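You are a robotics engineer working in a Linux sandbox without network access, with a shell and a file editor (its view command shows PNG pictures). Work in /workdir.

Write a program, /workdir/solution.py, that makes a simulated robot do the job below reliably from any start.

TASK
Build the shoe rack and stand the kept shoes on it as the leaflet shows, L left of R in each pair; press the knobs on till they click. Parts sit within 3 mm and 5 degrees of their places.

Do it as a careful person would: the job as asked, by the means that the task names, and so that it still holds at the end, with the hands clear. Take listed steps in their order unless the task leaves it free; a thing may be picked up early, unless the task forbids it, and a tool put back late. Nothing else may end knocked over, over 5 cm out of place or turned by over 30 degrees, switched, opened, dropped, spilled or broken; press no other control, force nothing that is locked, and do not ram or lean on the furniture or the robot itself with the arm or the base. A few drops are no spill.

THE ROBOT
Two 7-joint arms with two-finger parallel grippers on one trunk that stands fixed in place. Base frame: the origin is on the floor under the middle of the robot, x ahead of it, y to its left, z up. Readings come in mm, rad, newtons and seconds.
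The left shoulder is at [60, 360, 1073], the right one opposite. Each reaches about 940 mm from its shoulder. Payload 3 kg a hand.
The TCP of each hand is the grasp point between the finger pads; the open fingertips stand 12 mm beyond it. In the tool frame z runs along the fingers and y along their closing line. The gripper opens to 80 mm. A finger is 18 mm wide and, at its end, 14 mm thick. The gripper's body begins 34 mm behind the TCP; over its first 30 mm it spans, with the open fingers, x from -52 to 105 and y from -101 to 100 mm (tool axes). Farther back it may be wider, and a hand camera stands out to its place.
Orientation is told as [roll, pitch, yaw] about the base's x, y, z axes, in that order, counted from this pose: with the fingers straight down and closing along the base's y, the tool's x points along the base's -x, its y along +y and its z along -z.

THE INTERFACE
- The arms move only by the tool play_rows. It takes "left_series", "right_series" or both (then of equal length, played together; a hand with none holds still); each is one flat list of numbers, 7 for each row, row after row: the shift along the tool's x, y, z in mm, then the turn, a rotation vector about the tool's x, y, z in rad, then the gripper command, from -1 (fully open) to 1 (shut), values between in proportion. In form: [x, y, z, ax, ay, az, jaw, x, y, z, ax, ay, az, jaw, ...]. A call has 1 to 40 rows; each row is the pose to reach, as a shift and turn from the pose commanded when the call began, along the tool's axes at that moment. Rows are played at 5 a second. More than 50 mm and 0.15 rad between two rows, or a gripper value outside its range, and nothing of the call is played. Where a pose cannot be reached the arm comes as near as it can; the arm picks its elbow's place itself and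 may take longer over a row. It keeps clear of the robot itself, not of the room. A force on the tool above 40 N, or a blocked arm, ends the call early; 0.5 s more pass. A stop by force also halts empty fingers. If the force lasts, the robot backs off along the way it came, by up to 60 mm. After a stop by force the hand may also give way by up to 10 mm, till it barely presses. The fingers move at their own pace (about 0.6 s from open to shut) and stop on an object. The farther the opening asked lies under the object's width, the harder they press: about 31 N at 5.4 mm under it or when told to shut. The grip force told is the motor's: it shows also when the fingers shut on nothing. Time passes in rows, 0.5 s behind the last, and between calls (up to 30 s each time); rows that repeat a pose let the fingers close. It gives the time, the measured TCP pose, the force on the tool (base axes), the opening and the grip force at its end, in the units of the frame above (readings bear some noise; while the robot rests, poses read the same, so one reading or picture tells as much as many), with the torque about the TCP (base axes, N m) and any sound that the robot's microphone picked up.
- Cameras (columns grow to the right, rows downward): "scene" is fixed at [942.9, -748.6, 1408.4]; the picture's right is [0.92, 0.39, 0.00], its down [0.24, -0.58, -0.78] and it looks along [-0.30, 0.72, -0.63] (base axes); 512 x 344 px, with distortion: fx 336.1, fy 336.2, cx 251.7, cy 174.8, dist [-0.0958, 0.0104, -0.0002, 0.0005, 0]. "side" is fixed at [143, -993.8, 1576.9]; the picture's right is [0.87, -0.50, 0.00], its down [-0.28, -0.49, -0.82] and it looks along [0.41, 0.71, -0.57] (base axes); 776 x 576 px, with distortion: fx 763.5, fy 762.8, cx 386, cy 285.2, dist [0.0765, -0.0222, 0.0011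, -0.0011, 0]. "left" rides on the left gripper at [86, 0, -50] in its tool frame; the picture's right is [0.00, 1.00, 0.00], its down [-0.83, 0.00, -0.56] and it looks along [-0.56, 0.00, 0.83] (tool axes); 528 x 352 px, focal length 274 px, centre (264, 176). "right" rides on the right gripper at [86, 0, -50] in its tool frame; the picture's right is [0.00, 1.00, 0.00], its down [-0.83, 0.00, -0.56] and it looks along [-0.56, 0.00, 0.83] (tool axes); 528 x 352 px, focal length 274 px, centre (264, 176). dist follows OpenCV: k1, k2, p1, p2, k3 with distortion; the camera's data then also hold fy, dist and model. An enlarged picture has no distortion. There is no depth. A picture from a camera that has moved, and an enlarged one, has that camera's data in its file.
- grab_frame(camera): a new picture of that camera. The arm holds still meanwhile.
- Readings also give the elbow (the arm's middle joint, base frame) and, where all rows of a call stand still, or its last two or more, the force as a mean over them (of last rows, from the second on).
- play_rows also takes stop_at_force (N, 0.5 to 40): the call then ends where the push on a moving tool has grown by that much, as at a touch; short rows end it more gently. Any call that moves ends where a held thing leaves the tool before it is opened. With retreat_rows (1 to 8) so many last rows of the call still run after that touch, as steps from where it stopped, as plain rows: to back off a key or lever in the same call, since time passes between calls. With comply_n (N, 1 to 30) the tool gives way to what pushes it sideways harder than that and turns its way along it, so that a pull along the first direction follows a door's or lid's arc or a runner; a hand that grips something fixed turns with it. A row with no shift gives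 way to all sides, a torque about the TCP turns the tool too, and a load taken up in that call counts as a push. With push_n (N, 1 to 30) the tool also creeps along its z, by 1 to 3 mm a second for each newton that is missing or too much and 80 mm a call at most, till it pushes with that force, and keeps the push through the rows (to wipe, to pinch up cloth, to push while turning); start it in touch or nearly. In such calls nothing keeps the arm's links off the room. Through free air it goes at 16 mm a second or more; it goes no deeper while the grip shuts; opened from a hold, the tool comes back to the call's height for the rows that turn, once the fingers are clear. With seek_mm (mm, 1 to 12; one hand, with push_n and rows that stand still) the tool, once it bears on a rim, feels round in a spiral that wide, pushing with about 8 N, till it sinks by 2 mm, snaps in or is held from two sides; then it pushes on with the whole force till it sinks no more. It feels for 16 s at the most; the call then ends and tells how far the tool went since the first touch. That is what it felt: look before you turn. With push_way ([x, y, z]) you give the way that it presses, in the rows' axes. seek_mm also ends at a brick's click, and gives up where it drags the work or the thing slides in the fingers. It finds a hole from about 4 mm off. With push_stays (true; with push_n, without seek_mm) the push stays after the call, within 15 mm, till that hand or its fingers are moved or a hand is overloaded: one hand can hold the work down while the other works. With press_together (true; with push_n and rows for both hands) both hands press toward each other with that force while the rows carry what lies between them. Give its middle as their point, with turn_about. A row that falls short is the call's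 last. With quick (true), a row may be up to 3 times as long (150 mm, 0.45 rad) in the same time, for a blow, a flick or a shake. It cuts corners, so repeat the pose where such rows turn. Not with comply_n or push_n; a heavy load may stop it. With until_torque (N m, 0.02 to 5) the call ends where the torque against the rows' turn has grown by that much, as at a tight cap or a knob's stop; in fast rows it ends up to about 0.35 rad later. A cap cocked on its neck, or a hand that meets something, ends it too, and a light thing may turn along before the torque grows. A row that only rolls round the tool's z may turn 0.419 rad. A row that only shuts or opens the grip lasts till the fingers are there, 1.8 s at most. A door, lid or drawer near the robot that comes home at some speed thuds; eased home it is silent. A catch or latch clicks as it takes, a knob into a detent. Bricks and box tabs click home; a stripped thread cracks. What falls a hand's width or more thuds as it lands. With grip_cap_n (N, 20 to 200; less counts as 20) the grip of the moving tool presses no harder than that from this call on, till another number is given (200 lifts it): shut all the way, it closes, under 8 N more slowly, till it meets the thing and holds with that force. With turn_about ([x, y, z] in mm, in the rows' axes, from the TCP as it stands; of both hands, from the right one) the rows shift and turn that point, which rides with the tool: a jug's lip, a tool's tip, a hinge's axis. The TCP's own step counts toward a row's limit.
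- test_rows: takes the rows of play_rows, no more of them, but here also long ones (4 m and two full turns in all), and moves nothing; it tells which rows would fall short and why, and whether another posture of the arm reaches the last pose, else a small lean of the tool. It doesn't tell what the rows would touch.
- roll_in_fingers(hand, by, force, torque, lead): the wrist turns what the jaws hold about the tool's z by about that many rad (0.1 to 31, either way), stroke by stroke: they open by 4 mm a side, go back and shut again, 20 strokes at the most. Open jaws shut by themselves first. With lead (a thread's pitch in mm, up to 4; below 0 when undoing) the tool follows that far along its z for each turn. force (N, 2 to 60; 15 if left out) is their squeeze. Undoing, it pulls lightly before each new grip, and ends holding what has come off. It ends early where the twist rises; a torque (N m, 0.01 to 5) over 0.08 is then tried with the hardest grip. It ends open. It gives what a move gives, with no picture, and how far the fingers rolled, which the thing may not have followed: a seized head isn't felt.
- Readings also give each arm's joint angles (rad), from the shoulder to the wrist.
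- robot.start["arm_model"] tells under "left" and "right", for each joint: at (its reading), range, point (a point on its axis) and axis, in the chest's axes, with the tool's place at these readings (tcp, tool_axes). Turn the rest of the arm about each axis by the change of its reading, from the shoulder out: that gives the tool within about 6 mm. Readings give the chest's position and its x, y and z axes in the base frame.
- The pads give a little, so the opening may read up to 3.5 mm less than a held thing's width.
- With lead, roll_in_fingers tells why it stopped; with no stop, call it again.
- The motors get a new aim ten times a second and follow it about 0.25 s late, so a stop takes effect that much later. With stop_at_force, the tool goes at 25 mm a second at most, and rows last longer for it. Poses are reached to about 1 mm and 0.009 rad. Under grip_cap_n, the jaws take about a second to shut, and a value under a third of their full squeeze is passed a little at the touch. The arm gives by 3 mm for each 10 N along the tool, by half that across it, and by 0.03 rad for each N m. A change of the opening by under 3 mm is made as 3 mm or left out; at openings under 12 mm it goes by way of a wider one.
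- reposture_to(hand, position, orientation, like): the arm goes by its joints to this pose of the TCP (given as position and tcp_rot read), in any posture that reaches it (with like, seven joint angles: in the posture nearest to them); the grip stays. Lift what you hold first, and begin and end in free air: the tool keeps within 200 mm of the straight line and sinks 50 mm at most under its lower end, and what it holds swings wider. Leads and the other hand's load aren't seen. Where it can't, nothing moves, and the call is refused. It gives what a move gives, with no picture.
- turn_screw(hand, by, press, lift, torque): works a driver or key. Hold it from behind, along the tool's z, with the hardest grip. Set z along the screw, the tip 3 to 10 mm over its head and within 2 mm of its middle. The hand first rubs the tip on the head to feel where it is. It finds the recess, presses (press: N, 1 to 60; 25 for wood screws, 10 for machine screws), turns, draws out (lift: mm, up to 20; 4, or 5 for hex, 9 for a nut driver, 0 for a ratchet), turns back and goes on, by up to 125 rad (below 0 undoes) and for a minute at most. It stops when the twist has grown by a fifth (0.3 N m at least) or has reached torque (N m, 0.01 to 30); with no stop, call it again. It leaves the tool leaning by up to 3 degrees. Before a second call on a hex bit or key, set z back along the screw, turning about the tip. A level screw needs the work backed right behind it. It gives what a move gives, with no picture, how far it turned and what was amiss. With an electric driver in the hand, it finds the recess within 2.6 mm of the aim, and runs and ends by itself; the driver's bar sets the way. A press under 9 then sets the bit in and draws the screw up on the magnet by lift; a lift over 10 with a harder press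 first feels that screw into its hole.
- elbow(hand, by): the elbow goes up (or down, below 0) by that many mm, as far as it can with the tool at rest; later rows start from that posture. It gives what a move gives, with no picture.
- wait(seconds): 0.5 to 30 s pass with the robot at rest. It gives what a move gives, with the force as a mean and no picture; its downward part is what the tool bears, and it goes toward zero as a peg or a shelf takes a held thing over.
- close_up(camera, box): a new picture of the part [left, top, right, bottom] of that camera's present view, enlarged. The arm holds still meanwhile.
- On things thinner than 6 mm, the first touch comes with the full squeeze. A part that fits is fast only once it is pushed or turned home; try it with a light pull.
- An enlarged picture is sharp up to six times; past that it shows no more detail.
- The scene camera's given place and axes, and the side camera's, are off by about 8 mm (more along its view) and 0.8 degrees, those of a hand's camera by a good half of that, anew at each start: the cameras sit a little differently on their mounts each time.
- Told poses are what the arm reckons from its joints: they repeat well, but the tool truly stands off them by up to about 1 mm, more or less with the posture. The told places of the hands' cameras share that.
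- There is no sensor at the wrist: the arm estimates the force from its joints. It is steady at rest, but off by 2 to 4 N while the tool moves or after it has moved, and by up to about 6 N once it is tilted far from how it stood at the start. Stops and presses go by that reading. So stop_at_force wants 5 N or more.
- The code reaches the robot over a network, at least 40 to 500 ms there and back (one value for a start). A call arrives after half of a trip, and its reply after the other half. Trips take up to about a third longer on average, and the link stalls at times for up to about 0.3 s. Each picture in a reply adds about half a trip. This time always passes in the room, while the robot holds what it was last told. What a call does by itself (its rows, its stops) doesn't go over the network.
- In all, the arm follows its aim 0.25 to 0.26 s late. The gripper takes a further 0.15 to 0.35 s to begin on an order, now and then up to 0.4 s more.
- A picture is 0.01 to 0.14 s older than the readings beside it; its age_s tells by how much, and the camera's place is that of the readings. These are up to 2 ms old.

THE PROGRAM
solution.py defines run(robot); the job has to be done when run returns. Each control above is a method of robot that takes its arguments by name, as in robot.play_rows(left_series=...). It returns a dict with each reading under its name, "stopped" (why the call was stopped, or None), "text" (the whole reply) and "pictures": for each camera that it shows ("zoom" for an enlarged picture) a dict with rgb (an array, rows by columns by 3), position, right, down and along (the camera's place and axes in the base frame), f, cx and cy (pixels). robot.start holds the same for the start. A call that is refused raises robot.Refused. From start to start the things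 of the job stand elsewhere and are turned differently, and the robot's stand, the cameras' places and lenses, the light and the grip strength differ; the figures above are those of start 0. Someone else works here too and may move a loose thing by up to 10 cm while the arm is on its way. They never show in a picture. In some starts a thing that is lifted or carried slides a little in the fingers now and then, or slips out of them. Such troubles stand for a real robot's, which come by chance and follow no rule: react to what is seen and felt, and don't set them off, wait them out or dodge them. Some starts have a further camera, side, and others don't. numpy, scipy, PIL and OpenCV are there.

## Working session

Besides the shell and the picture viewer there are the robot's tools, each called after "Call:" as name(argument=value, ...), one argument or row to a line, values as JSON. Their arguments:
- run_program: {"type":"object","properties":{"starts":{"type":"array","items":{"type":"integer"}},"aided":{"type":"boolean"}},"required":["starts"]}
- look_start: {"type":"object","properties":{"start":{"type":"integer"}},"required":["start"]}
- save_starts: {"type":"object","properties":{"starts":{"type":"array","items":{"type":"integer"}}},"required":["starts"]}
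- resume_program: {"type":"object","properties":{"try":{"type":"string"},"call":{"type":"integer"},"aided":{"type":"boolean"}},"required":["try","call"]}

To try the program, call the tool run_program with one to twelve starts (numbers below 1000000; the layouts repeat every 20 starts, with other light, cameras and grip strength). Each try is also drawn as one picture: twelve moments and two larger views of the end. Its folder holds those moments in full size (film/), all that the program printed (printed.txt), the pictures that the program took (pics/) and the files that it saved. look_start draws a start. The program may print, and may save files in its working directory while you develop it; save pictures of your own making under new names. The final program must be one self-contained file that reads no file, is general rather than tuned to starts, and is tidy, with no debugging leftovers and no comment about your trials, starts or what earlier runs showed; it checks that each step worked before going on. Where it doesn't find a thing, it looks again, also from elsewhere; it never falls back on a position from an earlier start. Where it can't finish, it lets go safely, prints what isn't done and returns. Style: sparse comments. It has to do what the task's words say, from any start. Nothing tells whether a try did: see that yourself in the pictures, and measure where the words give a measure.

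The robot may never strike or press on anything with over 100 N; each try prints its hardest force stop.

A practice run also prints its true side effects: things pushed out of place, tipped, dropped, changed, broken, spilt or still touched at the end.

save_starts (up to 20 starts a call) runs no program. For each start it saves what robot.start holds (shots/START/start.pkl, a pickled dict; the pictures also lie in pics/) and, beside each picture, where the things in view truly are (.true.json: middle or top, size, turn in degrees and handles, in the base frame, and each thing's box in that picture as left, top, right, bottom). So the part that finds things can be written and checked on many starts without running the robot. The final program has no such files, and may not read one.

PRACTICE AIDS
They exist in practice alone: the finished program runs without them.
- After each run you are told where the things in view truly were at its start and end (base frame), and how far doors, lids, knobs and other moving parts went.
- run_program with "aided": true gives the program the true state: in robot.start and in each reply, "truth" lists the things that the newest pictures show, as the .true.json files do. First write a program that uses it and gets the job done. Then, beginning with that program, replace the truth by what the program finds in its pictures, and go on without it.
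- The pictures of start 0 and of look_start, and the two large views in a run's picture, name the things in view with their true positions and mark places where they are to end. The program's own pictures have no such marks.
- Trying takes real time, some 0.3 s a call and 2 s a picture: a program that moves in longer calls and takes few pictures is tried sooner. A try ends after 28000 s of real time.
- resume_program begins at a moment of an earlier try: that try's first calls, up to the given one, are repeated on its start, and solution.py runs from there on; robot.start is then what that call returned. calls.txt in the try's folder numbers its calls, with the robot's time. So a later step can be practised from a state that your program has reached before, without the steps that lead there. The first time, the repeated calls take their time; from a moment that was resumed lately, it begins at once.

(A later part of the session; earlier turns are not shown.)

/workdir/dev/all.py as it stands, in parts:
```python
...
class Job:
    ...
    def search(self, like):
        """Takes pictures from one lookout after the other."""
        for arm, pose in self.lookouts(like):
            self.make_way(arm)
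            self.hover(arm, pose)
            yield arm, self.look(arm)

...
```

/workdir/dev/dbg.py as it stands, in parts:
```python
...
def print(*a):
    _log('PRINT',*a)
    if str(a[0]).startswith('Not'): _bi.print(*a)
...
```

Call:
run_program(
  starts=[140,141,142,143,144,145,146,147,148,149,150,151],
)

```text
start 140: the program ran to its end; ended at 1038 s after 405 calls; force stops 0; side effects: none; picture: runs/036_start140/film.png
truly, at the start (base frame, mm): shoe rack base middle [789.0, 9.0, 757.0], turned -92.0 degrees; slatted rack shelf middle [745.0, 428.0, 751.0], turned 59.0 degrees; rack post middle [618.0, 214.0, 823.0], turned -87.0 degrees; rack post middle [692.0, 217.0, 823.0], turned -87.0 degrees; rack post middle [767.0, 221.0, 823.0], turned -87.0 degrees; rack post middle [842.0, 225.0, 823.0], turned -87.0 degrees; toddler boot middle [791.0, -397.0, 784.0], turned -87.0 degrees; toddler boot middle [633.0, -227.0, 784.0], turned -94.0 degrees; toddler strap shoe middle [623.0, -303.0, 767.0], turned 91.0 degrees; toddler strap shoe middle [795.0, -230.0, 767.0], turned -93.0 degrees; toddler trainer middle [629.0, -394.0, 774.0], turned -95.0 degrees; toddler trainer middle [793.0, -313.0, 774.0], turned -89.0 degrees; rack knob middle [601.0, 47.0, 756.0], turned 93.0 degrees; rack knob middle [605.0, -7.0, 756.0], turned 93.0 degrees; rack knob middle [608.0, -60.0, 756.0], turned 93.0 degrees; rack knob middle [611.0, -114.0, 756.0], turned 93.0 degrees
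truly, at the end (base frame, mm): shoe rack base middle [789.0, 9.0, 757.0], turned -92.0 degrees; slatted rack shelf middle [789.0, 9.0, 890.0], turned -2.0 degrees; rack post middle [853.0, -140.0, 835.0], turned 178.0 degrees; rack post middle [861.0, 154.0, 835.0], turned -92.0 degrees; rack post middle [717.0, -136.0, 835.0], turned -92.0 degrees; rack post middle [726.0, 158.0, 835.0], turned -92.0 degrees; toddler boot middle [789.0, 40.0, 801.0], turned -90.0 degrees; toddler boot middle [787.0, -23.0, 801.0], turned -92.0 degrees; toddler strap shoe middle [792.0, 107.0, 911.0], turned -91.0 degrees; toddler strap shoe middle [791.0, 44.0, 911.0], turned -91.0 degrees; toddler trainer middle [789.0, -26.0, 918.0], turned -92.0 degrees; toddler trainer middle [786.0, -88.0, 918.0], turned -92.0 degrees; rack knob middle [861.0, 154.0, 914.0], turned 152.0 degrees; rack knob middle [726.0, 158.0, 914.0], turned 89.0 degrees; rack knob middle [717.0, -136.0, 914.0], turned 107.0 degrees; rack knob middle [853.0, -139.0, 914.0], turned 89.0 degrees

start 141: the program ran to its end; ended at 856 s after 387 calls; force stops 0; side effects: none; picture: runs/036_start141/film.png
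truly, at the start (base frame, mm): shoe rack base middle [656.0, 51.0, 757.0], turned -90.0 degrees; slatted rack shelf middle [629.0, 494.0, 751.0], turned 124.0 degrees; rack post middle [487.0, 262.0, 823.0], turned -89.0 degrees; rack post middle [562.0, 263.0, 823.0], turned -89.0 degrees; rack post middle [637.0, 265.0, 823.0], turned -89.0 degrees; rack post middle [712.0, 266.0, 823.0], turned -89.0 degrees; toddler boot middle [685.0, -346.0, 784.0], turned -86.0 degrees; toddler boot middle [523.0, -179.0, 784.0], turned -93.0 degrees; toddler strap shoe middle [523.0, -263.0, 767.0], turned -87.0 degrees; toddler strap shoe middle [685.0, -179.0, 767.0], turned -92.0 degrees; toddler trainer middle [523.0, -346.0, 774.0], turned -94.0 degrees; toddler trainer middle [685.0, -262.0, 774.0], turned -88.0 degrees; rack knob middle [499.0, 97.0, 756.0], turned 81.0 degrees; rack knob middle [491.0, 43.0, 756.0], turned 81.0 degrees; rack knob middle [483.0, -10.0, 756.0], turned 81.0 degrees; rack knob middle [475.0, -63.0, 756.0], turned 81.0 degrees
truly, at the end (base frame, mm): shoe rack base middle [656.0, 51.0, 757.0], turned -90.0 degrees; slatted rack shelf middle [656.0, 50.0, 890.0], turned 0.0 degrees; rack post middle [725.0, -95.0, 835.0], turned -89.0 degrees; rack post middle [724.0, 198.0, 835.0], turned -180.0 degrees; rack post middle [589.0, -97.0, 835.0], turned -180.0 degrees; rack post middle [588.0, 197.0, 835.0], turned -89.0 degrees; toddler boot middle [655.0, 81.0, 801.0], turned -89.0 degrees; toddler boot middle [656.0, 18.0, 801.0], turned -90.0 degrees; toddler strap shoe middle [657.0, 148.0, 911.0], turned -89.0 degrees; toddler strap shoe middle [656.0, 87.0, 911.0], turned -89.0 degrees; toddler trainer middle [657.0, 15.0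, 918.0], turned -90.0 degrees; toddler trainer middle [657.0, -47.0, 918.0], turned -89.0 degrees; rack knob middle [724.0, 198.0, 914.0], turned 17.0 degrees; rack knob middle [588.0, 197.0, 914.0], turned 55.0 degrees; rack knob middle [589.0, -97.0, 914.0], turned 26.0 degrees; rack knob middle [725.0, -95.0, 914.0], turned 111.0 degrees

start 142: the program ran to its end; ended at 942 s after 454 calls; force stops 0; side effects: none; picture: runs/036_start142/film.png
truly, at the start (base frame, mm): shoe rack base middle [744.0, 13.0, 757.0], turned -90.0 degrees; slatted rack shelf middle [724.0, 377.0, 751.0], turned -92.0 degrees; rack post middle [604.0, 226.0, 823.0], turned -89.0 degrees; rack post middle [679.0, 227.0, 823.0], turned -89.0 degrees; rack post middle [754.0, 228.0, 823.0], turned -89.0 degrees; rack post middle [829.0, 230.0, 823.0], turned -89.0 degrees; toddler boot middle [791.0, -405.0, 784.0], turned -88.0 degrees; toddler boot middle [636.0, -231.0, 784.0], turned -95.0 degrees; toddler strap shoe middle [632.0, -315.0, 767.0], turned -89.0 degrees; toddler strap shoe middle [791.0, -227.0, 767.0], turned 103.0 degrees; toddler trainer middle [629.0, -398.0, 774.0], turned -96.0 degrees; toddler trainer middle [794.0, -321.0, 774.0], turned -90.0 degrees; rack knob middle [592.0, 85.0, 756.0], turned 91.0 degrees; rack knob middle [593.0, 31.0, 756.0], turned 91.0 degrees; rack knob middle [594.0, -23.0, 756.0], turned 91.0 degrees; rack knob middle [595.0, -77.0, 756.0], turned 91.0 degrees
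truly, at the end (base frame, mm): shoe rack base middle [744.0, 13.0, 757.0], turned -90.0 degrees; slatted rack shelf middle [744.0, 13.0, 890.0], turned 180.0 degrees; rack post middle [811.0, -134.0, 835.0], turned -90.0 degrees; rack post middle [813.0, 159.0, 835.0], turned -90.0 degrees; rack post middle [676.0, -134.0, 835.0], turned 179.0 degrees; rack post middle [677.0, 160.0, 835.0], turned -90.0 degrees; toddler boot middle [745.0, 43.0, 801.0], turned -90.0 degrees; toddler boot middle [745.0, -19.0, 801.0], turned -91.0 degrees; toddler strap shoe middle [744.0, 111.0, 911.0], turned -91.0 degrees; toddler strap shoe middle [743.0, 48.0, 911.0], turned -89.0 degrees; toddler trainer middle [744.0, -23.0, 918.0], turned -90.0 degrees; toddler trainer middle [744.0, -86.0, 918.0], turned -90.0 degrees; rack knob middle [813.0, 159.0, 914.0], turned 56.0 degrees; rack knob middle [677.0, 160.0, 914.0], turned 35.0 degrees; rack knob middle [675.0, -134.0, 914.0], turned 148.0 degrees; rack knob middle [811.0, -134.0, 914.0], turned 119.0 degrees
Trouble: no grip took the strap shoe R straight to its place

start 143: the program ran to its end; ended at 785 s after 369 calls; force stops 0; side effects: none; picture: runs/036_start143/film.png
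truly, at the start (base frame, mm): shoe rack base middle [653.0, -47.0, 757.0], turned -92.0 degrees; slatted rack shelf middle [693.0, 367.0, 751.0], turned -95.0 degrees; rack post middle [498.0, 185.0, 823.0], turned -93.0 degrees; rack post middle [573.0, 182.0, 823.0], turned -93.0 degrees; rack post middle [648.0, 178.0, 823.0], turned -93.0 degrees; rack post middle [723.0, 175.0, 823.0], turned -93.0 degrees; toddler boot middle [691.0, -458.0, 784.0], turned -88.0 degrees; toddler boot middle [535.0, -285.0, 784.0], turned -95.0 degrees; toddler strap shoe middle [532.0, -369.0, 767.0], turned -89.0 degrees; toddler strap shoe middle [697.0, -291.0, 767.0], turned -94.0 degrees; toddler trainer middle [529.0, -452.0, 774.0], turned -96.0 degrees; toddler trainer middle [694.0, -374.0, 774.0], turned -90.0 degrees; rack knob middle [468.0, 7.0, 756.0], turned 98.0 degrees; rack knob middle [476.0, -46.0, 756.0], turned 98.0 degrees; rack knob middle [483.0, -100.0, 756.0], turned 98.0 degrees; rack knob middle [490.0, -153.0, 756.0], turned 98.0 degrees
truly, at the end (base frame, mm): shoe rack base middle [653.0, -47.0, 757.0], turned -92.0 degrees; slatted rack shelf middle [652.0, -48.0, 890.0], turned 178.0 degrees; rack post middle [715.0, -197.0, 835.0], turned -92.0 degrees; rack post middle [727.0, 96.0, 835.0], turned 178.0 degrees; rack post middle [579.0, -191.0, 835.0], turned 177.0 degrees; rack post middle [591.0, 102.0, 835.0], turned -93.0 degrees; toddler boot middle [653.0, -17.0, 801.0], turned -91.0 degrees; toddler boot middle [650.0, -81.0, 801.0], turned -92.0 degrees; toddler strap shoe middle [658.0, 50.0, 911.0], turned -92.0 degrees; toddler strap shoe middle [654.0, -13.0, 911.0], turned -92.0 degrees; toddler trainer middle [652.0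, -83.0, 918.0], turned -92.0 degrees; toddler trainer middle [648.0, -146.0, 918.0], turned -92.0 degrees; rack knob middle [727.0, 96.0, 914.0], turned 151.0 degrees; rack knob middle [591.0, 102.0, 914.0], turned 59.0 degrees; rack knob middle [579.0, -191.0, 914.0], turned 119.0 degrees; rack knob middle [715.0, -197.0, 914.0], turned 132.0 degrees

start 144: the program ran to its end; ended at 894 s after 432 calls; force stops 0; side effects: none; picture: runs/036_start144/film.png
truly, at the start (base frame, mm): shoe rack base middle [699.0, 68.0, 757.0], turned -90.0 degrees; slatted rack shelf middle [710.0, 480.0, 751.0], turned 105.0 degrees; rack post middle [544.0, 280.0, 823.0], turned -88.0 degrees; rack post middle [619.0, 283.0, 823.0], turned -88.0 degrees; rack post middle [694.0, 285.0, 823.0], turned -88.0 degrees; rack post middle [769.0, 288.0, 823.0], turned -88.0 degrees; toddler boot middle [745.0, -344.0, 784.0], turned -86.0 degrees; toddler boot middle [584.0, -176.0, 784.0], turned -93.0 degrees; toddler strap shoe middle [583.0, -260.0, 767.0], turned -87.0 degrees; toddler strap shoe middle [746.0, -177.0, 767.0], turned -92.0 degrees; toddler trainer middle [583.0, -343.0, 774.0], turned -94.0 degrees; toddler trainer middle [745.0, -260.0, 774.0], turned -88.0 degrees; rack knob middle [548.0, 122.0, 756.0], turned 90.0 degrees; rack knob middle [548.0, 68.0, 756.0], turned 90.0 degrees; rack knob middle [547.0, 14.0, 756.0], turned 90.0 degrees; rack knob middle [547.0, -40.0, 756.0], turned 90.0 degrees
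truly, at the end (base frame, mm): shoe rack base middle [699.0, 68.0, 757.0], turned -90.0 degrees; slatted rack shelf middle [699.0, 69.0, 890.0], turned 0.0 degrees; rack post middle [768.0, -78.0, 835.0], turned -90.0 degrees; rack post middle [767.0, 215.0, 835.0], turned -180.0 degrees; rack post middle [632.0, -79.0, 835.0], turned -180.0 degrees; rack post middle [631.0, 215.0, 835.0], turned -89.0 degrees; toddler boot middle [699.0, 99.0, 801.0], turned -89.0 degrees; toddler boot middle [698.0, 36.0, 801.0], turned -90.0 degrees; toddler strap shoe middle [699.0, 165.0, 911.0], turned -90.0 degrees; toddler strap shoe middle [698.0, 103.0, 911.0], turned -89.0 degrees; toddler trainer middle [700.0, 33.0, 918.0], turned -90.0 degrees; toddler trainer middle [699.0, -30.0, 918.0], turned -90.0 degrees; rack knob middle [767.0, 215.0, 914.0], turned 28.0 degrees; rack knob middle [632.0, -79.0, 914.0], turned -17.0 degrees; rack knob middle [631.0, 215.0, 914.0], turned 13.0 degrees; rack knob middle [768.0, -78.0, 914.0], turned 117.0 degrees
Trouble: the post did not go into its socket
Trouble: the knob is not where it was

start 145: the program ran to its end; ended at 823 s after 393 calls; force stops 0; side effects: none; picture: runs/036_start145/film.png
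truly, at the start (base frame, mm): shoe rack base middle [685.0, 49.0, 757.0], turned -89.0 degrees; slatted rack shelf middle [676.0, 472.0, 751.0], turned -114.0 degrees; rack post middle [490.0, 287.0, 823.0], turned -90.0 degrees; rack post middle [565.0, 287.0, 823.0], turned -90.0 degrees; rack post middle [640.0, 287.0, 823.0], turned -90.0 degrees; rack post middle [715.0, 287.0, 823.0], turned -90.0 degrees; toddler boot middle [669.0, -345.0, 784.0], turned -85.0 degrees; toddler boot middle [504.0, -181.0, 784.0], turned -92.0 degrees; toddler strap shoe middle [506.0, -265.0, 767.0], turned -86.0 degrees; toddler strap shoe middle [666.0, -179.0, 767.0], turned -91.0 degrees; toddler trainer middle [507.0, -348.0, 774.0], turned -93.0 degrees; toddler trainer middle [668.0, -262.0, 774.0], turned -87.0 degrees; rack knob middle [502.0, 147.0, 756.0], turned 88.0 degrees; rack knob middle [500.0, 93.0, 756.0], turned 88.0 degrees; rack knob middle [498.0, 39.0, 756.0], turned 88.0 degrees; rack knob middle [495.0, -15.0, 756.0], turned 88.0 degrees
truly, at the end (base frame, mm): shoe rack base middle [685.0, 49.0, 757.0], turned -89.0 degrees; slatted rack shelf middle [685.0, 49.0, 890.0], turned -179.0 degrees; rack post middle [756.0, -97.0, 835.0], turned -90.0 degrees; rack post middle [752.0, 197.0, 835.0], turned -179.0 degrees; rack post middle [620.0, -99.0, 835.0], turned -179.0 degrees; rack post middle [616.0, 195.0, 835.0], turned -89.0 degrees; toddler boot middle [684.0, 80.0, 801.0], turned -88.0 degrees; toddler boot middle [685.0, 17.0, 801.0], turned -90.0 degrees; toddler strap shoe middle [685.0, 147.0, 911.0], turned -89.0 degrees; toddler strap shoe middle [684.0, 85.0, 911.0], turned -89.0 degrees; toddler trainer middle [686.0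, 14.0, 918.0], turned -89.0 degrees; toddler trainer middle [687.0, -49.0, 918.0], turned -90.0 degrees; rack knob middle [752.0, 197.0, 914.0], turned 58.0 degrees; rack knob middle [616.0, 195.0, 914.0], turned 153.0 degrees; rack knob middle [620.0, -99.0, 914.0], turned 56.0 degrees; rack knob middle [756.0, -97.0, 914.0], turned 53.0 degrees

start 146: the program ran to its end; ended at 768 s after 368 calls; force stops 0; side effects: none; picture: runs/036_start146/film.png
truly, at the start (base frame, mm): shoe rack base middle [586.0, 100.0, 757.0], turned -91.0 degrees; slatted rack shelf middle [521.0, 493.0, 751.0], turned -100.0 degrees; rack post middle [417.0, 333.0, 823.0], turned -94.0 degrees; rack post middle [492.0, 329.0, 823.0], turned -94.0 degrees; rack post middle [567.0, 324.0, 823.0], turned -94.0 degrees; rack post middle [642.0, 320.0, 823.0], turned -94.0 degrees; toddler boot middle [587.0, -299.0, 784.0], turned -88.0 degrees; toddler boot middle [430.0, -127.0, 784.0], turned -95.0 degrees; toddler strap shoe middle [427.0, -211.0, 767.0], turned -89.0 degrees; toddler strap shoe middle [592.0, -132.0, 767.0], turned -94.0 degrees; toddler trainer middle [425.0, -294.0, 774.0], turned -96.0 degrees; toddler trainer middle [589.0, -215.0, 774.0], turned -90.0 degrees; rack knob middle [430.0, 200.0, 756.0], turned 81.0 degrees; rack knob middle [422.0, 146.0, 756.0], turned 81.0 degrees; rack knob middle [414.0, 93.0, 756.0], turned 81.0 degrees; rack knob middle [405.0, 40.0, 756.0], turned 81.0 degrees
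truly, at the end (base frame, mm): shoe rack base middle [586.0, 100.0, 757.0], turned -91.0 degrees; slatted rack shelf middle [586.0, 100.0, 890.0], turned 179.0 degrees; rack post middle [651.0, -48.0, 835.0], turned 179.0 degrees; rack post middle [521.0, 248.0, 835.0], turned -91.0 degrees; rack post middle [657.0, 246.0, 835.0], turned 179.0 degrees; rack post middle [515.0, -46.0, 835.0], turned -91.0 degrees; toddler boot middle [587.0, 131.0, 801.0], turned -89.0 degrees; toddler boot middle [584.0, 67.0, 801.0], turned -91.0 degrees; toddler strap shoe middle [588.0, 198.0, 911.0], turned -91.0 degrees; toddler strap shoe middle [587.0, 135.0, 911.0], turned -91.0 degrees; toddler trainer middle [585.0, 65.0, 918.0], turned -91.0 degrees; toddler trainer middle [584.0, 2.0, 918.0], turned -91.0 degrees; rack knob middle [657.0, 246.0, 914.0], turned 42.0 degrees; rack knob middle [521.0, 248.0, 914.0], turned 49.0 degrees; rack knob middle [515.0, -46.0, 914.0], turned 33.0 degrees; rack knob middle [651.0, -48.0, 914.0], turned 21.0 degrees
Trouble: stopped in row 5 (left hand): the held thing left the tool; the commanded pose is now the measured one

start 147: the program ran to its end; ended at 805 s after 373 calls; force stops 0; side effects: none; picture: runs/036_start147/film.png
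truly, at the start (base frame, mm): shoe rack base middle [672.0, 49.0, 757.0], turned -89.0 degrees; slatted rack shelf middle [654.0, 493.0, 751.0], turned 118.0 degrees; rack post middle [511.0, 268.0, 823.0], turned -87.0 degrees; rack post middle [586.0, 273.0, 823.0], turned -87.0 degrees; rack post middle [661.0, 277.0, 823.0], turned -87.0 degrees; rack post middle [735.0, 281.0, 823.0], turned -87.0 degrees; toddler boot middle [689.0, -353.0, 784.0], turned -86.0 degrees; toddler boot middle [527.0, -186.0, 784.0], turned -93.0 degrees; toddler strap shoe middle [527.0, -270.0, 767.0], turned -87.0 degrees; toddler strap shoe middle [689.0, -186.0, 767.0], turned -92.0 degrees; toddler trainer middle [527.0, -353.0, 774.0], turned -94.0 degrees; toddler trainer middle [689.0, -269.0, 774.0], turned -88.0 degrees; rack knob middle [517.0, 159.0, 756.0], turned 86.0 degrees; rack knob middle [513.0, 105.0, 756.0], turned 86.0 degrees; rack knob middle [509.0, 51.0, 756.0], turned 86.0 degrees; rack knob middle [505.0, -3.0, 756.0], turned 86.0 degrees
truly, at the end (base frame, mm): shoe rack base middle [672.0, 49.0, 757.0], turned -89.0 degrees; slatted rack shelf middle [671.0, 49.0, 890.0], turned 1.0 degrees; rack post middle [742.0, -97.0, 835.0], turned -89.0 degrees; rack post middle [738.0, 197.0, 835.0], turned -180.0 degrees; rack post middle [606.0, -99.0, 835.0], turned -178.0 degrees; rack post middle [602.0, 196.0, 835.0], turned -90.0 degrees; toddler boot middle [672.0, 80.0, 801.0], turned -88.0 degrees; toddler boot middle [672.0, 17.0, 801.0], turned -90.0 degrees; toddler strap shoe middle [670.0, 147.0, 911.0], turned -90.0 degrees; toddler strap shoe middle [672.0, 83.0, 911.0], turned -89.0 degrees; toddler trainer middle [672.0, 13.0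, 918.0], turned -89.0 degrees; toddler trainer middle [674.0, -50.0, 918.0], turned -89.0 degrees; rack knob middle [738.0, 197.0, 914.0], turned 47.0 degrees; rack knob middle [602.0, 196.0, 914.0], turned 51.0 degrees; rack knob middle [606.0, -99.0, 914.0], turned 30.0 degrees; rack knob middle [742.0, -97.0, 914.0], turned 114.0 degrees

start 148: the program ran to its end; ended at 846 s after 400 calls; force stops 0; side effects: none; picture: runs/036_start148/film.png
truly, at the start (base frame, mm): shoe rack base middle [712.0, 105.0, 757.0], turned -84.0 degrees; slatted rack shelf middle [678.0, 521.0, 751.0], turned 105.0 degrees; rack post middle [532.0, 326.0, 823.0], turned -89.0 degrees; rack post middle [607.0, 327.0, 823.0], turned -89.0 degrees; rack post middle [682.0, 327.0, 823.0], turned -89.0 degrees; rack post middle [757.0, 328.0, 823.0], turned -89.0 degrees; toddler boot middle [739.0, -303.0, 784.0], turned -86.0 degrees; toddler boot middle [577.0, -137.0, 784.0], turned -93.0 degrees; toddler strap shoe middle [577.0, -220.0, 767.0], turned -87.0 degrees; toddler strap shoe middle [739.0, -137.0, 767.0], turned -92.0 degrees; toddler trainer middle [577.0, -303.0, 774.0], turned -94.0 degrees; toddler trainer middle [739.0, -220.0, 774.0], turned -88.0 degrees; rack knob middle [529.0, 146.0, 756.0], turned 87.0 degrees; rack knob middle [526.0, 92.0, 756.0], turned 87.0 degrees; rack knob middle [524.0, 38.0, 756.0], turned 87.0 degrees; rack knob middle [521.0, -16.0, 756.0], turned 87.0 degrees
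truly, at the end (base frame, mm): shoe rack base middle [712.0, 105.0, 757.0], turned -84.0 degrees; slatted rack shelf middle [712.0, 105.0, 890.0], turned 6.0 degrees; rack post middle [796.0, -34.0, 835.0], turned -83.0 degrees; rack post middle [764.0, 258.0, 835.0], turned -174.0 degrees; rack post middle [661.0, -49.0, 835.0], turned -174.0 degrees; rack post middle [628.0, 243.0, 835.0], turned -83.0 degrees; toddler boot middle [706.0, 135.0, 801.0], turned -82.0 degrees; toddler boot middle [715.0, 72.0, 801.0], turned -84.0 degrees; toddler strap shoe middle [702.0, 202.0, 911.0], turned -83.0 degrees; toddler strap shoe middle [708.0, 138.0, 911.0], turned -83.0 degrees; toddler trainer middle [717.0, 69.0, 918.0], turned -83.0 degrees; toddler trainer middle [724.0, 7.0, 918.0], turned -84.0 degrees; rack knob middle [764.0, 258.0, 914.0], turned 62.0 degrees; rack knob middle [628.0, 243.0, 914.0], turned 68.0 degrees; rack knob middle [661.0, -49.0, 914.0], turned 91.0 degrees; rack knob middle [796.0, -34.0, 914.0], turned 61.0 degrees
Trouble: the post did not go into its socket

start 149: the program ran to its end; ended at 770 s after 367 calls; force stops 0; side effects: none; picture: runs/036_start149/film.png
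truly, at the start (base frame, mm): shoe rack base middle [705.0, 58.0, 757.0], turned -96.0 degrees; slatted rack shelf middle [611.0, 502.0, 751.0], turned 29.0 degrees; rack post middle [552.0, 276.0, 823.0], turned -90.0 degrees; rack post middle [627.0, 276.0, 823.0], turned -90.0 degrees; rack post middle [702.0, 275.0, 823.0], turned -90.0 degrees; rack post middle [777.0, 275.0, 823.0], turned -90.0 degrees; toddler boot middle [738.0, -353.0, 784.0], turned -88.0 degrees; toddler boot middle [582.0, -181.0, 784.0], turned -95.0 degrees; toddler strap shoe middle [579.0, -265.0, 767.0], turned -89.0 degrees; toddler strap shoe middle [744.0, -186.0, 767.0], turned -94.0 degrees; toddler trainer middle [576.0, -348.0, 774.0], turned -96.0 degrees; toddler trainer middle [741.0, -269.0, 774.0], turned -90.0 degrees; rack knob middle [517.0, 110.0, 756.0], turned 87.0 degrees; rack knob middle [515.0, 56.0, 756.0], turned 87.0 degrees; rack knob middle [512.0, 2.0, 756.0], turned 87.0 degrees; rack knob middle [509.0, -52.0, 756.0], turned 87.0 degrees
truly, at the end (base frame, mm): shoe rack base middle [705.0, 58.0, 757.0], turned -96.0 degrees; slatted rack shelf middle [705.0, 58.0, 890.0], turned -6.0 degrees; rack post middle [757.0, -95.0, 835.0], turned -96.0 degrees; rack post middle [789.0, 197.0, 835.0], turned 174.0 degrees; rack post middle [622.0, -81.0, 835.0], turned 174.0 degrees; rack post middle [654.0, 212.0, 835.0], turned -97.0 degrees; toddler boot middle [708.0, 88.0, 801.0], turned -95.0 degrees; toddler boot middle [701.0, 25.0, 801.0], turned -97.0 degrees; toddler strap shoe middle [717.0, 156.0, 911.0], turned -97.0 degrees; toddler strap shoe middle [710.0, 93.0, 911.0], turned -95.0 degrees; toddler trainer middle [702.0, 23.0,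 918.0], turned -96.0 degrees; toddler trainer middle [695.0, -40.0, 918.0], turned -96.0 degrees; rack knob middle [789.0, 197.0, 914.0], turned 83.0 degrees; rack knob middle [654.0, 211.0, 914.0], turned 105.0 degrees; rack knob middle [622.0, -81.0, 914.0], turned 38.0 degrees; rack knob middle [757.0, -95.0, 914.0], turned 101.0 degrees
Trouble: the post did not go into its socket

start 150: the program ran to its end; ended at 936 s after 416 calls; force stops 0; side effects: none; picture: runs/036_start150/film.png
truly, at the start (base frame, mm): shoe rack base middle [705.0, 48.0, 757.0], turned -90.0 degrees; slatted rack shelf middle [648.0, 498.0, 751.0], turned -15.0 degrees; rack post middle [560.0, 262.0, 823.0], turned -88.0 degrees; rack post middle [635.0, 264.0, 823.0], turned -88.0 degrees; rack post middle [710.0, 266.0, 823.0], turned -88.0 degrees; rack post middle [785.0, 268.0, 823.0], turned -88.0 degrees; toddler boot middle [739.0, -353.0, 784.0], turned -86.0 degrees; toddler boot middle [577.0, -186.0, 784.0], turned -93.0 degrees; toddler strap shoe middle [577.0, -270.0, 767.0], turned -87.0 degrees; toddler strap shoe middle [739.0, -186.0, 767.0], turned -92.0 degrees; toddler trainer middle [577.0, -353.0, 774.0], turned -94.0 degrees; toddler trainer middle [739.0, -269.0, 774.0], turned -88.0 degrees; rack knob middle [529.0, 84.0, 756.0], turned 92.0 degrees; rack knob middle [531.0, 30.0, 756.0], turned 92.0 degrees; rack knob middle [532.0, -24.0, 756.0], turned 92.0 degrees; rack knob middle [534.0, -78.0, 756.0], turned 92.0 degrees
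truly, at the end (base frame, mm): shoe rack base middle [705.0, 48.0, 757.0], turned -90.0 degrees; slatted rack shelf middle [704.0, 48.0, 890.0], turned 0.0 degrees; rack post middle [772.0, -100.0, 835.0], turned -91.0 degrees; rack post middle [774.0, 194.0, 835.0], turned 179.0 degrees; rack post middle [636.0, -99.0, 835.0], turned 180.0 degrees; rack post middle [638.0, 195.0, 835.0], turned -90.0 degrees; toddler boot middle [705.0, 79.0, 801.0], turned -89.0 degrees; toddler boot middle [704.0, 15.0, 801.0], turned -91.0 degrees; toddler strap shoe middle [705.0, 146.0, 911.0], turned -90.0 degrees; toddler strap shoe middle [703.0, 83.0, 911.0], turned -89.0 degrees; toddler trainer middle [705.0, 12.0, 918.0], turned -91.0 degrees; toddler trainer middle [704.0, -50.0, 918.0], turned -91.0 degrees; rack knob middle [774.0, 194.0, 914.0], turned 64.0 degrees; rack knob middle [638.0, 195.0, 914.0], turned 58.0 degrees; rack knob middle [636.0, -99.0, 914.0], turned 33.0 degrees; rack knob middle [772.0, -100.0, 914.0], turned 121.0 degrees

start 151: the program ran to its end; ended at 1049 s after 414 calls; force stops 0; side effects: none; picture: runs/036_start151/film.png
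truly, at the start (base frame, mm): shoe rack base middle [623.0, -57.0, 757.0], turned -96.0 degrees; slatted rack shelf middle [578.0, 340.0, 751.0], turned 98.0 degrees; rack post middle [438.0, 183.0, 823.0], turned -88.0 degrees; rack post middle [513.0, 186.0, 823.0], turned -88.0 degrees; rack post middle [588.0, 189.0, 823.0], turned -88.0 degrees; rack post middle [663.0, 193.0, 823.0], turned -88.0 degrees; toddler boot middle [626.0, -457.0, 784.0], turned -86.0 degrees; toddler boot middle [465.0, -289.0, 784.0], turned -93.0 degrees; toddler strap shoe middle [465.0, -373.0, 767.0], turned -87.0 degrees; toddler strap shoe middle [627.0, -290.0, 767.0], turned -92.0 degrees; toddler trainer middle [464.0, -456.0, 774.0], turned -94.0 degrees; toddler trainer middle [627.0, -373.0, 774.0], turned -88.0 degrees; rack knob middle [434.0, 15.0, 756.0], turned 88.0 degrees; rack knob middle [432.0, -39.0, 756.0], turned 88.0 degrees; rack knob middle [431.0, -93.0, 756.0], turned 88.0 degrees; rack knob middle [429.0, -147.0, 756.0], turned 88.0 degrees
truly, at the end (base frame, mm): shoe rack base middle [623.0, -57.0, 757.0], turned -96.0 degrees; slatted rack shelf middle [622.0, -57.0, 890.0], turned -6.0 degrees; rack post middle [676.0, -210.0, 835.0], turned -96.0 degrees; rack post middle [705.0, 83.0, 835.0], turned 174.0 degrees; rack post middle [541.0, -197.0, 835.0], turned 175.0 degrees; rack post middle [569.0, 96.0, 835.0], turned -95.0 degrees; toddler boot middle [626.0, -25.0, 801.0], turned -94.0 degrees; toddler boot middle [619.0, -88.0, 801.0], turned -96.0 degrees; toddler strap shoe middle [631.0, 40.0, 911.0], turned -96.0 degrees; toddler strap shoe middle [626.0, -20.0, 911.0], turned -95.0 degrees; toddler trainer middle [620.0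, -91.0, 918.0], turned -95.0 degrees; toddler trainer middle [612.0, -155.0, 918.0], turned -96.0 degrees; rack knob middle [705.0, 83.0, 914.0], turned 114.0 degrees; rack knob middle [569.0, 96.0, 914.0], turned 49.0 degrees; rack knob middle [541.0, -197.0, 914.0], turned 83.0 degrees; rack knob middle [676.0, -210.0, 914.0], turned 111.0 degrees
Trouble: the knob needs another grip where it is now
```

```bash
cd /workdir && cat dev/acc.py && python dev/acc.py 035 | tail -22; cat runs/036_start140/printed.txt | head -3 | cut -c1-200; ls runs/036_start140
```

```text
import sys,glob,pickle,numpy as np
np.set_printoptions(precision=1,suppress=True,linewidth=200)
G={'toddler boot':[31.5,-31.5],'toddler strap shoe':[98.5,35.5],'toddler trainer':[-35.5,-98.5]}
A={}
for r in sorted(sum([glob.glob(f'/workdir/runs/{n}_start*') for n in sys.argv[1:]],[])):
    fs=sorted(glob.glob(r+'/v*.pk'))
    if not fs: continue
    E={}
    for f in fs:
        T=pickle.load(open(f,'rb'))['truth'] or []
        b=[t for t in T if t['name']=='shoe rack base']
        if not b: continue
        b=b[0]; a=np.radians((b['yaw']+90+90)%180-90); R=np.array([[np.cos(a),np.sin(a)],[-np.sin(a),np.cos(a)]])
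        for t in T:
            if t['name'] in G and t['foot_top_z'][0]>750:
                p=R@(np.array(t['centre'][:2])-b['centre'][:2])
                for y in G[t['name']]:
                    if np.hypot(p[0],p[1]-y)<8: E[t['name'][8:]+str(y)]=[p[0],p[1]-y,(t['yaw']-b['yaw']+90)%180-90]
    print(r[-11:],' '.join(f'{v[0]:4.1f},{v[1]:4.1f},{v[2]:2.0f}|' for k,v in sorted(E.items())))
    for k,v in E.items(): A.setdefault(k,[]).append(v)
for k,v in sorted(A.items()): print(k,np.mean(v,0).round(2).tolist(),np.std(v,0).round(2).tolist(),np.hypot(*np.array(v)[:,:2].T).max().round(1))
35_start112  0.1,-1.6, 0|  0.7,-0.4, 1|
35_start113  0.2,-0.6,-1|  0.8,-0.4, 1|  0.5, 0.6, 0|  1.1,-0.2, 0| -0.6, 0.4, 0|  0.9,-0.7, 0|
35_start114 -0.9, 0.4,-1| -0.1, 0.5, 1| -1.3, 0.5, 1|  0.6,-0.4,-1| -0.8, 1.5, 0| -1.6, 0.4,-1|
35_start115 -1.4,-0.5, 0| -0.6, 0.5, 1| -0.6, 0.5, 0| -0.7, 0.5, 1| -0.4, 0.5, 0| -0.3,-0.5, 1|
35_start116 -0.2,-1.5, 0|  0.1,-0.5, 2|  1.3, 0.5, 1| -0.6,-1.4, 0|  0.7,-0.5, 0|  1.5,-0.6, 0|
35_start117 -0.2,-0.6,-1|  0.1,-1.4, 0|  1.4,-0.5, 0|  1.8,-0.4,-1|  0.6, 0.4, 0| -0.9, 0.3,-1|
35_start118 -0.6,-1.5, 0| -1.5,-0.5, 1| -0.4, 1.5, 0| -0.3, 0.5, 0| -0.6,-0.5, 0| -0.7,-0.5,-1|
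35_start119  0.3,-1.6, 0| -0.4,-0.4, 2| -0.1, 0.6, 2|  0.1,-0.4, 0|  2.1,-0.7, 0|  0.9, 0.3, 0|
35_start121  0.0,-0.5, 0|  0.0,-0.5, 1|  0.0,-1.5, 1|  0.0,-0.5, 1|  1.0, 1.5, 0|  2.0, 0.5, 0|
35_start122  0.0,-0.5,-1|  0.0,-0.5, 1|  0.0,-0.5, 0|  1.0,-0.5, 0|  1.0,-0.5, 0|  1.0, 0.5,-1|
35_start127 -0.6,-1.5,-1|  0.6, 0.5, 1|  0.6, 0.5, 1|  1.7,-0.5, 0| -0.6, 0.5, 0| -0.7, 0.5, 0|
35_start131  0.4,-0.6, 0| -0.3,-0.4, 1| -0.8, 0.6, 1|  0.7, 0.1, 0|  0.7, 0.4, 1|  1.3, 0.1, 0|
boot-31.5 [-0.24, -0.88, -0.42] [0.52, 0.62, 0.49] 1.6
boot31.5 [-0.04, -0.29, 1.08] [0.59, 0.53, 0.49] 1.5
strap shoe35.5 [0.06, 0.25, 0.64] [0.8, 0.76, 0.64] 1.6
strap shoe98.5 [0.5, -0.29, 0.0] [0.84, 0.51, 0.6] 1.9
trainer-35.5 [0.28, 0.26, 0.09] [0.89, 0.72, 0.29] 2.2
trainer-98.5 [0.32, 0.03, -0.27] [1.12, 0.47, 0.62] 2.1
calls.txt
film
film.png
pics
printed.txt
solution.py
```

```bash
cd /workdir && sed -n 290,481p src/2see.py
```

```text
                cv2.circle(mask, pixel, int(size / 2), 0, -1)

    def stray_mask(self, view):
        """Where its colour shows, apart from the things of its kind that are known."""
        mask = self.mask(view)
        for other, pose in view.scene.items():
            if other.kind == self.kind and other is not self:
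                mask *= 1 - cv2.dilate(other.silhouette(view, pose), np.ones((7, 7), np.uint8))
        return mask

    def spots(self, view):
        """Pixels at which one may be lying."""
        size = np.ptp(self.bounds, axis=0)[1] * view.scale(view.on_plane(view.centre, TABLE))
        density = cv2.GaussianBlur(self.stray_mask(view), (0, 0), size / 3)
        return [(j, i) for i, j in peaks(density, int(2 * size), 2) if density[i, j] > 0.22]

    def tumbled(self, views, place):
        """Its pose, however it lies near a place, from pictures of several sides."""
        masks, middle = [self.stray_mask(view) for view in views], self.bounds.mean(0)

        def match(pose):
            scores, slid = zip(*(self.slide(view, mask, pose) for view, mask in zip(views, masks)))
            centre = crossing(views, np.array([put(pose, middle) for pose in slid]))
            return rigid(centre - put(pose, middle)) @ pose, sum(scores)

        for _ in range(2):
            place = put(best_of(match(rigid(place) @ turn(yaw=yaw) @ rigid(-middle)) for yaw in self.yaws)[0], middle)
        guesses = [match(rigid(place) @ turn(*tilt, yaw) @ rigid(-middle))
                   for tilt in self.tilts for yaw in range(0, 360, 15)]
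        guesses.sort(key=lambda guess: -guess[1])
        fits = [self.measure(views, match(pose)[0], TUMBLED) for pose, score in guesses[:10] if score > 0.5]
        fits = [result for result in fits if all(view.shows(view.pixels(put(result[0], [middle]))) for view in views)]
        return self.measure(views, best_of(fits)[0], TUMBLED) if fits else (None, 0.0)

    def slide(self, view, mask, pose):
        """Shifts the pose to where the thing best covers a mask."""
        middle = put(pose, self.bounds.mean(0))
        pixel, scale = view.pixels(middle), view.scale(middle)
        shape = self.pattern(view, pose)
        band = cv2.dilate(shape, np.ones((3, 3), np.uint8), iterations=int(6 * scale) + 1)
        if shape.sum() < 30:
            return 0.0, pose
        x, y, w, h = cv2.boundingRect(band)
        play = int(0.4 * np.ptp(self.bounds) * scale)
        near = np.pad(mask, play)[y:y + h + 2 * play, x:x + w + 2 * play]
        weights = np.float32(2.0 * shape - band)[y:y + h, x:x + w] / int(shape.sum())
        _, score, _, corner = cv2.minMaxLoc(cv2.matchTemplate(np.float32(near), weights, cv2.TM_CCORR))
        return score, rigid(view.on_plane(pixel + corner - play, middle[2]) - middle) @ pose


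class Knob(Coloured):
    """The origin is the middle of its underside."""
    kind, yaws, tries, tilts = "knob", [0], 8, [(0, 0), (90, 0)]
    grips, spins, entry = [Grip((0, 0, 20), [0], 23.5)], range(0, 360, 30), 10.0
    boxes = [box((-11.5, 11.5), (-11.5, 11.5), (0, 25))]
    rings = np.array([ring(r, z, 72) for r, z in
                      ((11.2, 0), (11.2, 4), (11.2, 8), (11.2, 12), (12.1, 14.5), (12.1, 17.5),
                       (11.6, 20.2), (10.4, 22.3), (8.0, 23.9), (4.3, 24.8))])


class Shoe(Coloured):
    """The origin is the middle of the sole, the toe lies along x; side is 1 for L and -1 for R."""
    yaws, tries, least_share = range(0, 360, 15), 4, 0.5
    tilts = [(0, 0), (0, 28), (0, -28), (40, 0), (-40, 0), (90, 0), (-90, 0)]
    slants = [0, 7, -7, 14, -14]
    PINCH = [90, -90], 10.5, (0, -8, 8, -18, 18)
    GRIPS = {"boot": [Grip((-33, 0.3, 80), [90, -90], 48.0, (0, -7, -14, 14, -28, 28, -42, 42, -55, 55))],
             "strap shoe": [Grip((-24.5, 1.5, 38), [0, 180], 37.0), Grip((-59, 1.6, 38), *PINCH)],
             "trainer": [Grip((-26, 1.6, 42), [0, 180], 36.0), Grip((-58.4, 1.6, 47), *PINCH)]}
    LETTERS = [[(6, 4), (6, 29), (24, 29)],
               [(5, 30), (5, 5), (18, 5), (22, 8), (22, 14), (18, 18), (5, 18), (16, 18), (23, 30)]]
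    # Slices of a left upper: height, heel end, toe end, half width at either end, bend, roundness, rise of the ends
    SLICES = {
        "boot": [(11.5, -64.3, 63.7, 20.1, 27.6, 3.5, 0.44, 2.0),
                 (18.9, -63.4, 64.5, 20.1, 27.0, 3.6, 0.59, 1.4),
                 (27.2, -62.8, 61.3, 20.5, 21.8, 3.1, 0.64, -0.5),
                 (35.6, -63.7, 34.7, 21.4, 16.8, 0.2, 0.59, -1.5),
                 (46.7, -62.9, 11.7, 20.2, 17.3, -2.2, 0.81, -1.6),
                 (59.7, -61.6, -3.2, 19.9, 19.5, -2.7, 0.95, -0.6),
                 (73.1, -61.4, -8.5, 19.7, 19.9, -3.3, 0.98, -0.0),
                 (76.9, -63.7, -8.2, 22.6, 24.9, -4.2, 0.97, 0.2),
                 (80.0, -62.2, -6.9, 21.3, 23.1, -3.7, 0.94, 0.6)],
        "strap shoe": [(9.0, -64.5, 65.1, 18.8, 25.7, 3.9, 0.48, 3.6),
                       (17.1, -63.0, 63.8, 18.5, 28.4, 3.1, 0.78, 3.4),
                       (24.9, -62.3, 52.7, 17.8, 24.6, 1.3, 0.75, 0.6),
                       (31.2, -62.4, 28.0, 17.8, 18.8, -1.5, 0.67, 1.3),
                       (39.5, -63.1, 2.2, 17.3, 19.4, -4.8, 0.47, 5.3)],
        "trainer": [(11.2, -64.2, 65.1, 17.6, 24.8, 3.4, 0.47, 5.5),
                    (19.9, -63.2, 63.9, 16.8, 23.4, 3.5, 0.54, 3.0),
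                    (27.0, -62.8, 53.5, 17.4, 19.9, 1.4, 0.63, -0.2),
                    (35.5, -63.5, 28.2, 18.5, 15.6, -0.8, 0.55, -0.5),
                    (46.4, -62.0, 3.0, 17.3, 20.1, -4.1, 0.46, 8.7)],
    }

    def __init__(self, kind, side=0):
        super().__init__()
        self.kind, self.side = kind, side
        collar = self.rings[-1].max(0)
        self.boxes = [box((-66, 0), (-collar[1], collar[1]), (0, collar[2])), box((0, 66), (-26, 26), (0, 33))]

    def __str__(self):
        return f"{self.kind} {'L' if self.side > 0 else 'R'}"

    @property
    def grips(self):
        return [grip._replace(place=np.multiply(grip.place, (1, self.side, 1))) for grip in self.GRIPS[self.kind]]

    @property
    def rings(self):
        slices = np.array(self.SLICES[self.kind])
        steps = np.arange(0, len(slices) - 0.99, 1 / 3)
        z, heel, toe, back, front, bend, power, rise = (
            np.interp(steps, np.arange(len(slices)), column)[:, None] for column in slices.T)
        a = np.linspace(0, 2 * np.pi, 120, endpoint=False) + 0.02
        s = np.sign(np.cos(a)) * abs(np.cos(a)) ** power
        t = (s + 1) / 2
        y = (back + (front - back) * t * t * (3 - 2 * t)) * np.sin(a) + self.side * (0.3 - bend * t ** 3)
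        return np.stack([heel + (toe - heel) * t, y, z + rise * s ** 4], -1)

    def surface(self):
        rings = self.rings[::3, ::4]
        return np.r_[rings[0] * [1.04, 1.04, 0], rings.reshape(-1, 3)]

    def pattern(self, view, pose):
        collar = self.rings[-1]
        bare = [0.8 * collar + 0.2 * collar.mean(0)]
        if self.kind == "trainer":
            bare.append(np.r_[corners([10], (-13, 13), [48]), corners([32], (-9, 9), [37])])
        return self.silhouette(view, pose) & (1 - view.cover(put(pose, points) for points in bare))

    def read_tag(self, view, pose):
        """How much more the letter on the heel looks like an L than an R; 0 where none is seen."""
        y, z = np.meshgrid(np.arange(11, -11, -0.5), np.arange(40, 16, -0.5))
        pixels = view.pixels(put(pose, np.stack([0 * y - 66.5, y, z], -1)))
        eye = put(inv(pose), at(view.camera)) - [-66.5, 0, 28]
        if eye[0] > -0.3 * norm(eye) or not view.shows(pixels).all():
            return 0.0
        scores = []
        for stroke in self.LETTERS:
            letter = cv2.polylines(np.ones((34, 28), np.float32), [np.int32(stroke)], False, 0, 2)
            scores.append(cv2.matchTemplate(sample(view.rgb[..., 1], pixels), cv2.GaussianBlur(letter, (0, 0), 1),
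                                            cv2.TM_CCOEFF_NORMED).max())
        return scores[0] - scores[1] if max(scores) > 0.6 else 0.0

    def measure(self, views, pose, spread=RESTING):
        """Also settles which foot it is for, by its shape and its tag."""
        fits = {}
        for self.side in (1, -1):
            fits[self.side] = super().measure(views, pose, spread)
        best = best_of(fits.values())[0]
        self.side = 1 if fits[1][1] - fits[-1][1] + sum(self.read_tag(view, best) for view in views) > 0 else -1
        return fits[self.side]

    def doubts(self, view, guess):
        mask = self.mask(view)
        return [self.slide(view, mask, guess @ turn(yaw=yaw))[1] for yaw in (0, 180)]


def best_of(fits):
    return max(fits, key=lambda result: result[1])


def fit(prior, parts, views, spread, reach=8.0):
    """Fits things that move as one, each given with its place in a frame, to pictures.

    Returns the frame's pose and the share of the edges in sight that were found there.
    """
    pose = prior
    for reach in (reach, 0.7 * reach, 0.3 * reach, 1.2):
        matches, shown = [], 0
        for view, (thing, offset) in itertools.product(views, parts.items()):
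            edges = thing.edges(view, pose @ offset)
            edges = edges[view.shows(view.pixels(put(pose @ offset, edges[:, :3])))]
            for other, place in {**view.scene, **{part: pose @ parts[part] for part in parts}}.items():
                if len(edges) and (other is not thing or not isinstance(thing, Coloured)):
                    edges = edges[~other.hides(place, at(view.camera), put(pose @ offset, edges[:, :3]))]
            if len(edges):
                scale = view.scale(put(pose @ offset, edges[:, :3].mean(0)))
                found = find_edges(view, thing.image(view), pose @ offset, edges,
                                   max(reach * scale, 2.5), thing.contrast)
                matches.append((view, offset, found, np.clip(scale, 1.0, 4.0)))
                shown += len(edges)
        if sum(len(found[0]) for _, _, found, _ in matches) < 10:
            return prior, 0.0

        def misfit(trial):
            return np.concatenate([edge_misfit(view, trial @ offset, found) / scale
                                   for view, offset, found, scale in matches])

        pose = adjust(pose, misfit, reach / 3, prior, spread)
    return pose, np.clip(2 - abs(misfit(pose)), 0, 1).sum() / shown
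```

```bash
cd /workdir && cat > dev/t40.py <<'E'
import re,glob,sys,numpy as np,collections
np.set_printoptions(precision=2,suppress=True)
A=collections.defaultdict(list)
for r in sorted(sum([glob.glob(f'/workdir/runs/{n}_start*/log.txt') for n in sys.argv[1:]],[])):
    for l in open(r):
        m=re.search(r'fit\d+ +(\S+) +(.*?) +\[([\d, ]+)\] s([\d.]+).*err \[ *(\S+) +(\S+) *\] z (\S+) yaw (\S+)',l)
        if m and float(m[4])>0.6:
            e=[float(m[i].strip(']')) for i in (5,6,7,8)]
            if max(map(abs,e))<6: A[m[1],m[2],m[3].count(',')+1].append(e+[float(m[4])])
for k,v in sorted(A.items()):
    if len(v)>8 and ('sight' in k[0] or 'inspect' in k[0] or 'rack' in k[0]): print(k,len(v),np.mean(v,0),np.std(v,0))
E
python dev/t40.py 035 034; grep -n "def _fit" -A22 dev/dbg.py | head -50
```

```text
('attempt-inspect', 'boot L', 1) 113 [ 0.35 -0.05 -0.45 -0.31  0.73] [0.74 0.75 0.51 0.41 0.04]
('attempt-inspect', 'boot R', 1) 95 [ 0.55 -0.53 -0.5   0.45  0.7 ] [0.7  0.88 0.45 0.41 0.04]
('attempt-inspect', 'strap shoe L', 1) 91 [ 0.51  1.17 -2.08 -0.35  0.75] [0.91 0.57 0.57 0.42 0.02]
('attempt-inspect', 'strap shoe R', 1) 67 [ 0.61  0.11 -1.75  0.11  0.8 ] [0.73 0.6  0.47 0.44 0.07]
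('attempt-inspect', 'trainer L', 1) 40 [ 0.05 -0.1  -1.53 -0.38  0.79] [1.19 0.47 0.45 0.4  0.04]
('attempt-inspect', 'trainer R', 1) 15 [ 1.09 -0.86 -1.47  0.38  0.64] [1.19 0.46 0.48 0.41 0.03]
('attempt-sight', 'boot L', 1) 80 [0.22 0.84 0.23 0.31 0.8 ] [0.59 1.1  0.41 1.58 0.09]
('attempt-sight', 'boot L', 2) 42 [0.19 1.29 0.13 1.26 0.75] [0.57 1.12 0.39 1.72 0.09]
('attempt-sight', 'boot R', 1) 88 [ 0.32  0.38  0.26 -0.7   0.82] [0.64 0.85 0.29 1.79 0.09]
('attempt-sight', 'boot R', 2) 41 [ 0.28 -0.08  0.36 -1.6   0.76] [0.6  1.   0.29 2.02 0.12]
('attempt-sight', 'knob', 1) 201 [-0.39 -0.09 -0.17  0.    1.  ] [0.81 0.61 0.35 0.   0.01]
('attempt-sight', 'knob', 2) 65 [-0.17 -0.11 -0.42  0.    0.99] [0.69 0.54 0.28 0.   0.01]
('attempt-sight', 'post', 1) 204 [-0.17 -0.2  -0.54  0.23  0.99] [0.64 0.61 0.27 0.62 0.01]
('attempt-sight', 'post', 2) 68 [-0.12 -0.2  -0.64  0.26  0.99] [0.58 0.56 0.29 0.7  0.01]
('attempt-sight', 'shelf', 1) 71 [-0.47 -0.8  -1.   -0.05  0.95] [0.86 0.67 0.64 0.34 0.03]
('attempt-sight', 'shelf', 2) 23 [-0.42 -0.73 -1.09 -0.09  0.96] [0.81 0.72 0.53 0.33 0.02]
('attempt-sight', 'strap shoe L', 1) 105 [ 0.29  0.23 -0.08  0.01  0.85] [0.99 0.64 1.14 0.63 0.06]
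('attempt-sight', 'strap shoe L', 2) 41 [ 0.18  0.12 -0.14  0.23  0.81] [0.88 0.73 1.13 0.7  0.1 ]
('attempt-sight', 'strap shoe R', 1) 122 [ 0.29  0.32 -0.27 -0.72  0.8 ] [0.9  1.02 0.92 0.76 0.08]
('attempt-sight', 'strap shoe R', 2) 57 [ 0.05  0.14 -0.03 -1.    0.75] [0.74 0.92 0.97 0.92 0.08]
('attempt-sight', 'trainer L', 1) 98 [ 0.29 -0.09  0.05 -0.25  0.81] [0.99 0.9  0.69 0.97 0.11]
('attempt-sight', 'trainer L', 2) 34 [ 0.19 -0.34  0.11 -0.49  0.79] [0.92 1.11 0.62 0.93 0.11]
('attempt-sight', 'trainer R', 1) 99 [0.24 0.26 0.22 0.28 0.83] [0.94 0.89 0.58 0.75 0.11]
('attempt-sight', 'trainer R', 2) 41 [0.22 0.54 0.23 0.3  0.77] [0.92 1.1  0.52 0.98 0.11]
('line_up-measure_rack', 'base', 1) 141 [-0.29 -0.22 -0.22  0.01  0.95] [0.9  0.67 0.04 0.43 0.06]
('spot_rack-identify', 'base', 1) 43 [-1.18 -0.26 -1.02  0.03  0.94] [0.86 0.59 0.75 0.36 0.04]
('spot_rack-measure_rack', 'base', 1) 491 [-0.34 -0.38 -1.08 -0.03  0.93] [0.96 0.88 0.76 0.41 0.06]
('track-tumbled', 'knob', 2) 11 [ 0.1  -1.4  -1.7   0.    0.96] [0. 0. 0. 0. 0.]
('track-tumbled', 'strap shoe L', 2) 58 [-0.36  0.15  0.49 -0.62  0.78] [1.11 0.96 1.6  1.61 0.07]
('track-tumbled', 'strap shoe R', 2) 19 [-0.33  0.01  0.72  0.47  0.79] [0.73 0.67 0.52 0.97 0.06]
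('track-tumbled', 'trainer L', 2) 16 [-0.75  0.54  0.07 -1.23  0.73] [0.86 0.48 1.12 0.85 0.03]
('track-tumbled', 'trainer R', 2) 20 [-0.85  0.15  0.42  0.09  0.75] [0.63 1.06 0.71 1.07 0.04]
('watch_posts-measure_rack', 'base', 4) 24 [-0.1   0.1  -0.88 -0.01  0.96] [0.96 0.69 0.34 0.44 0.01]
```

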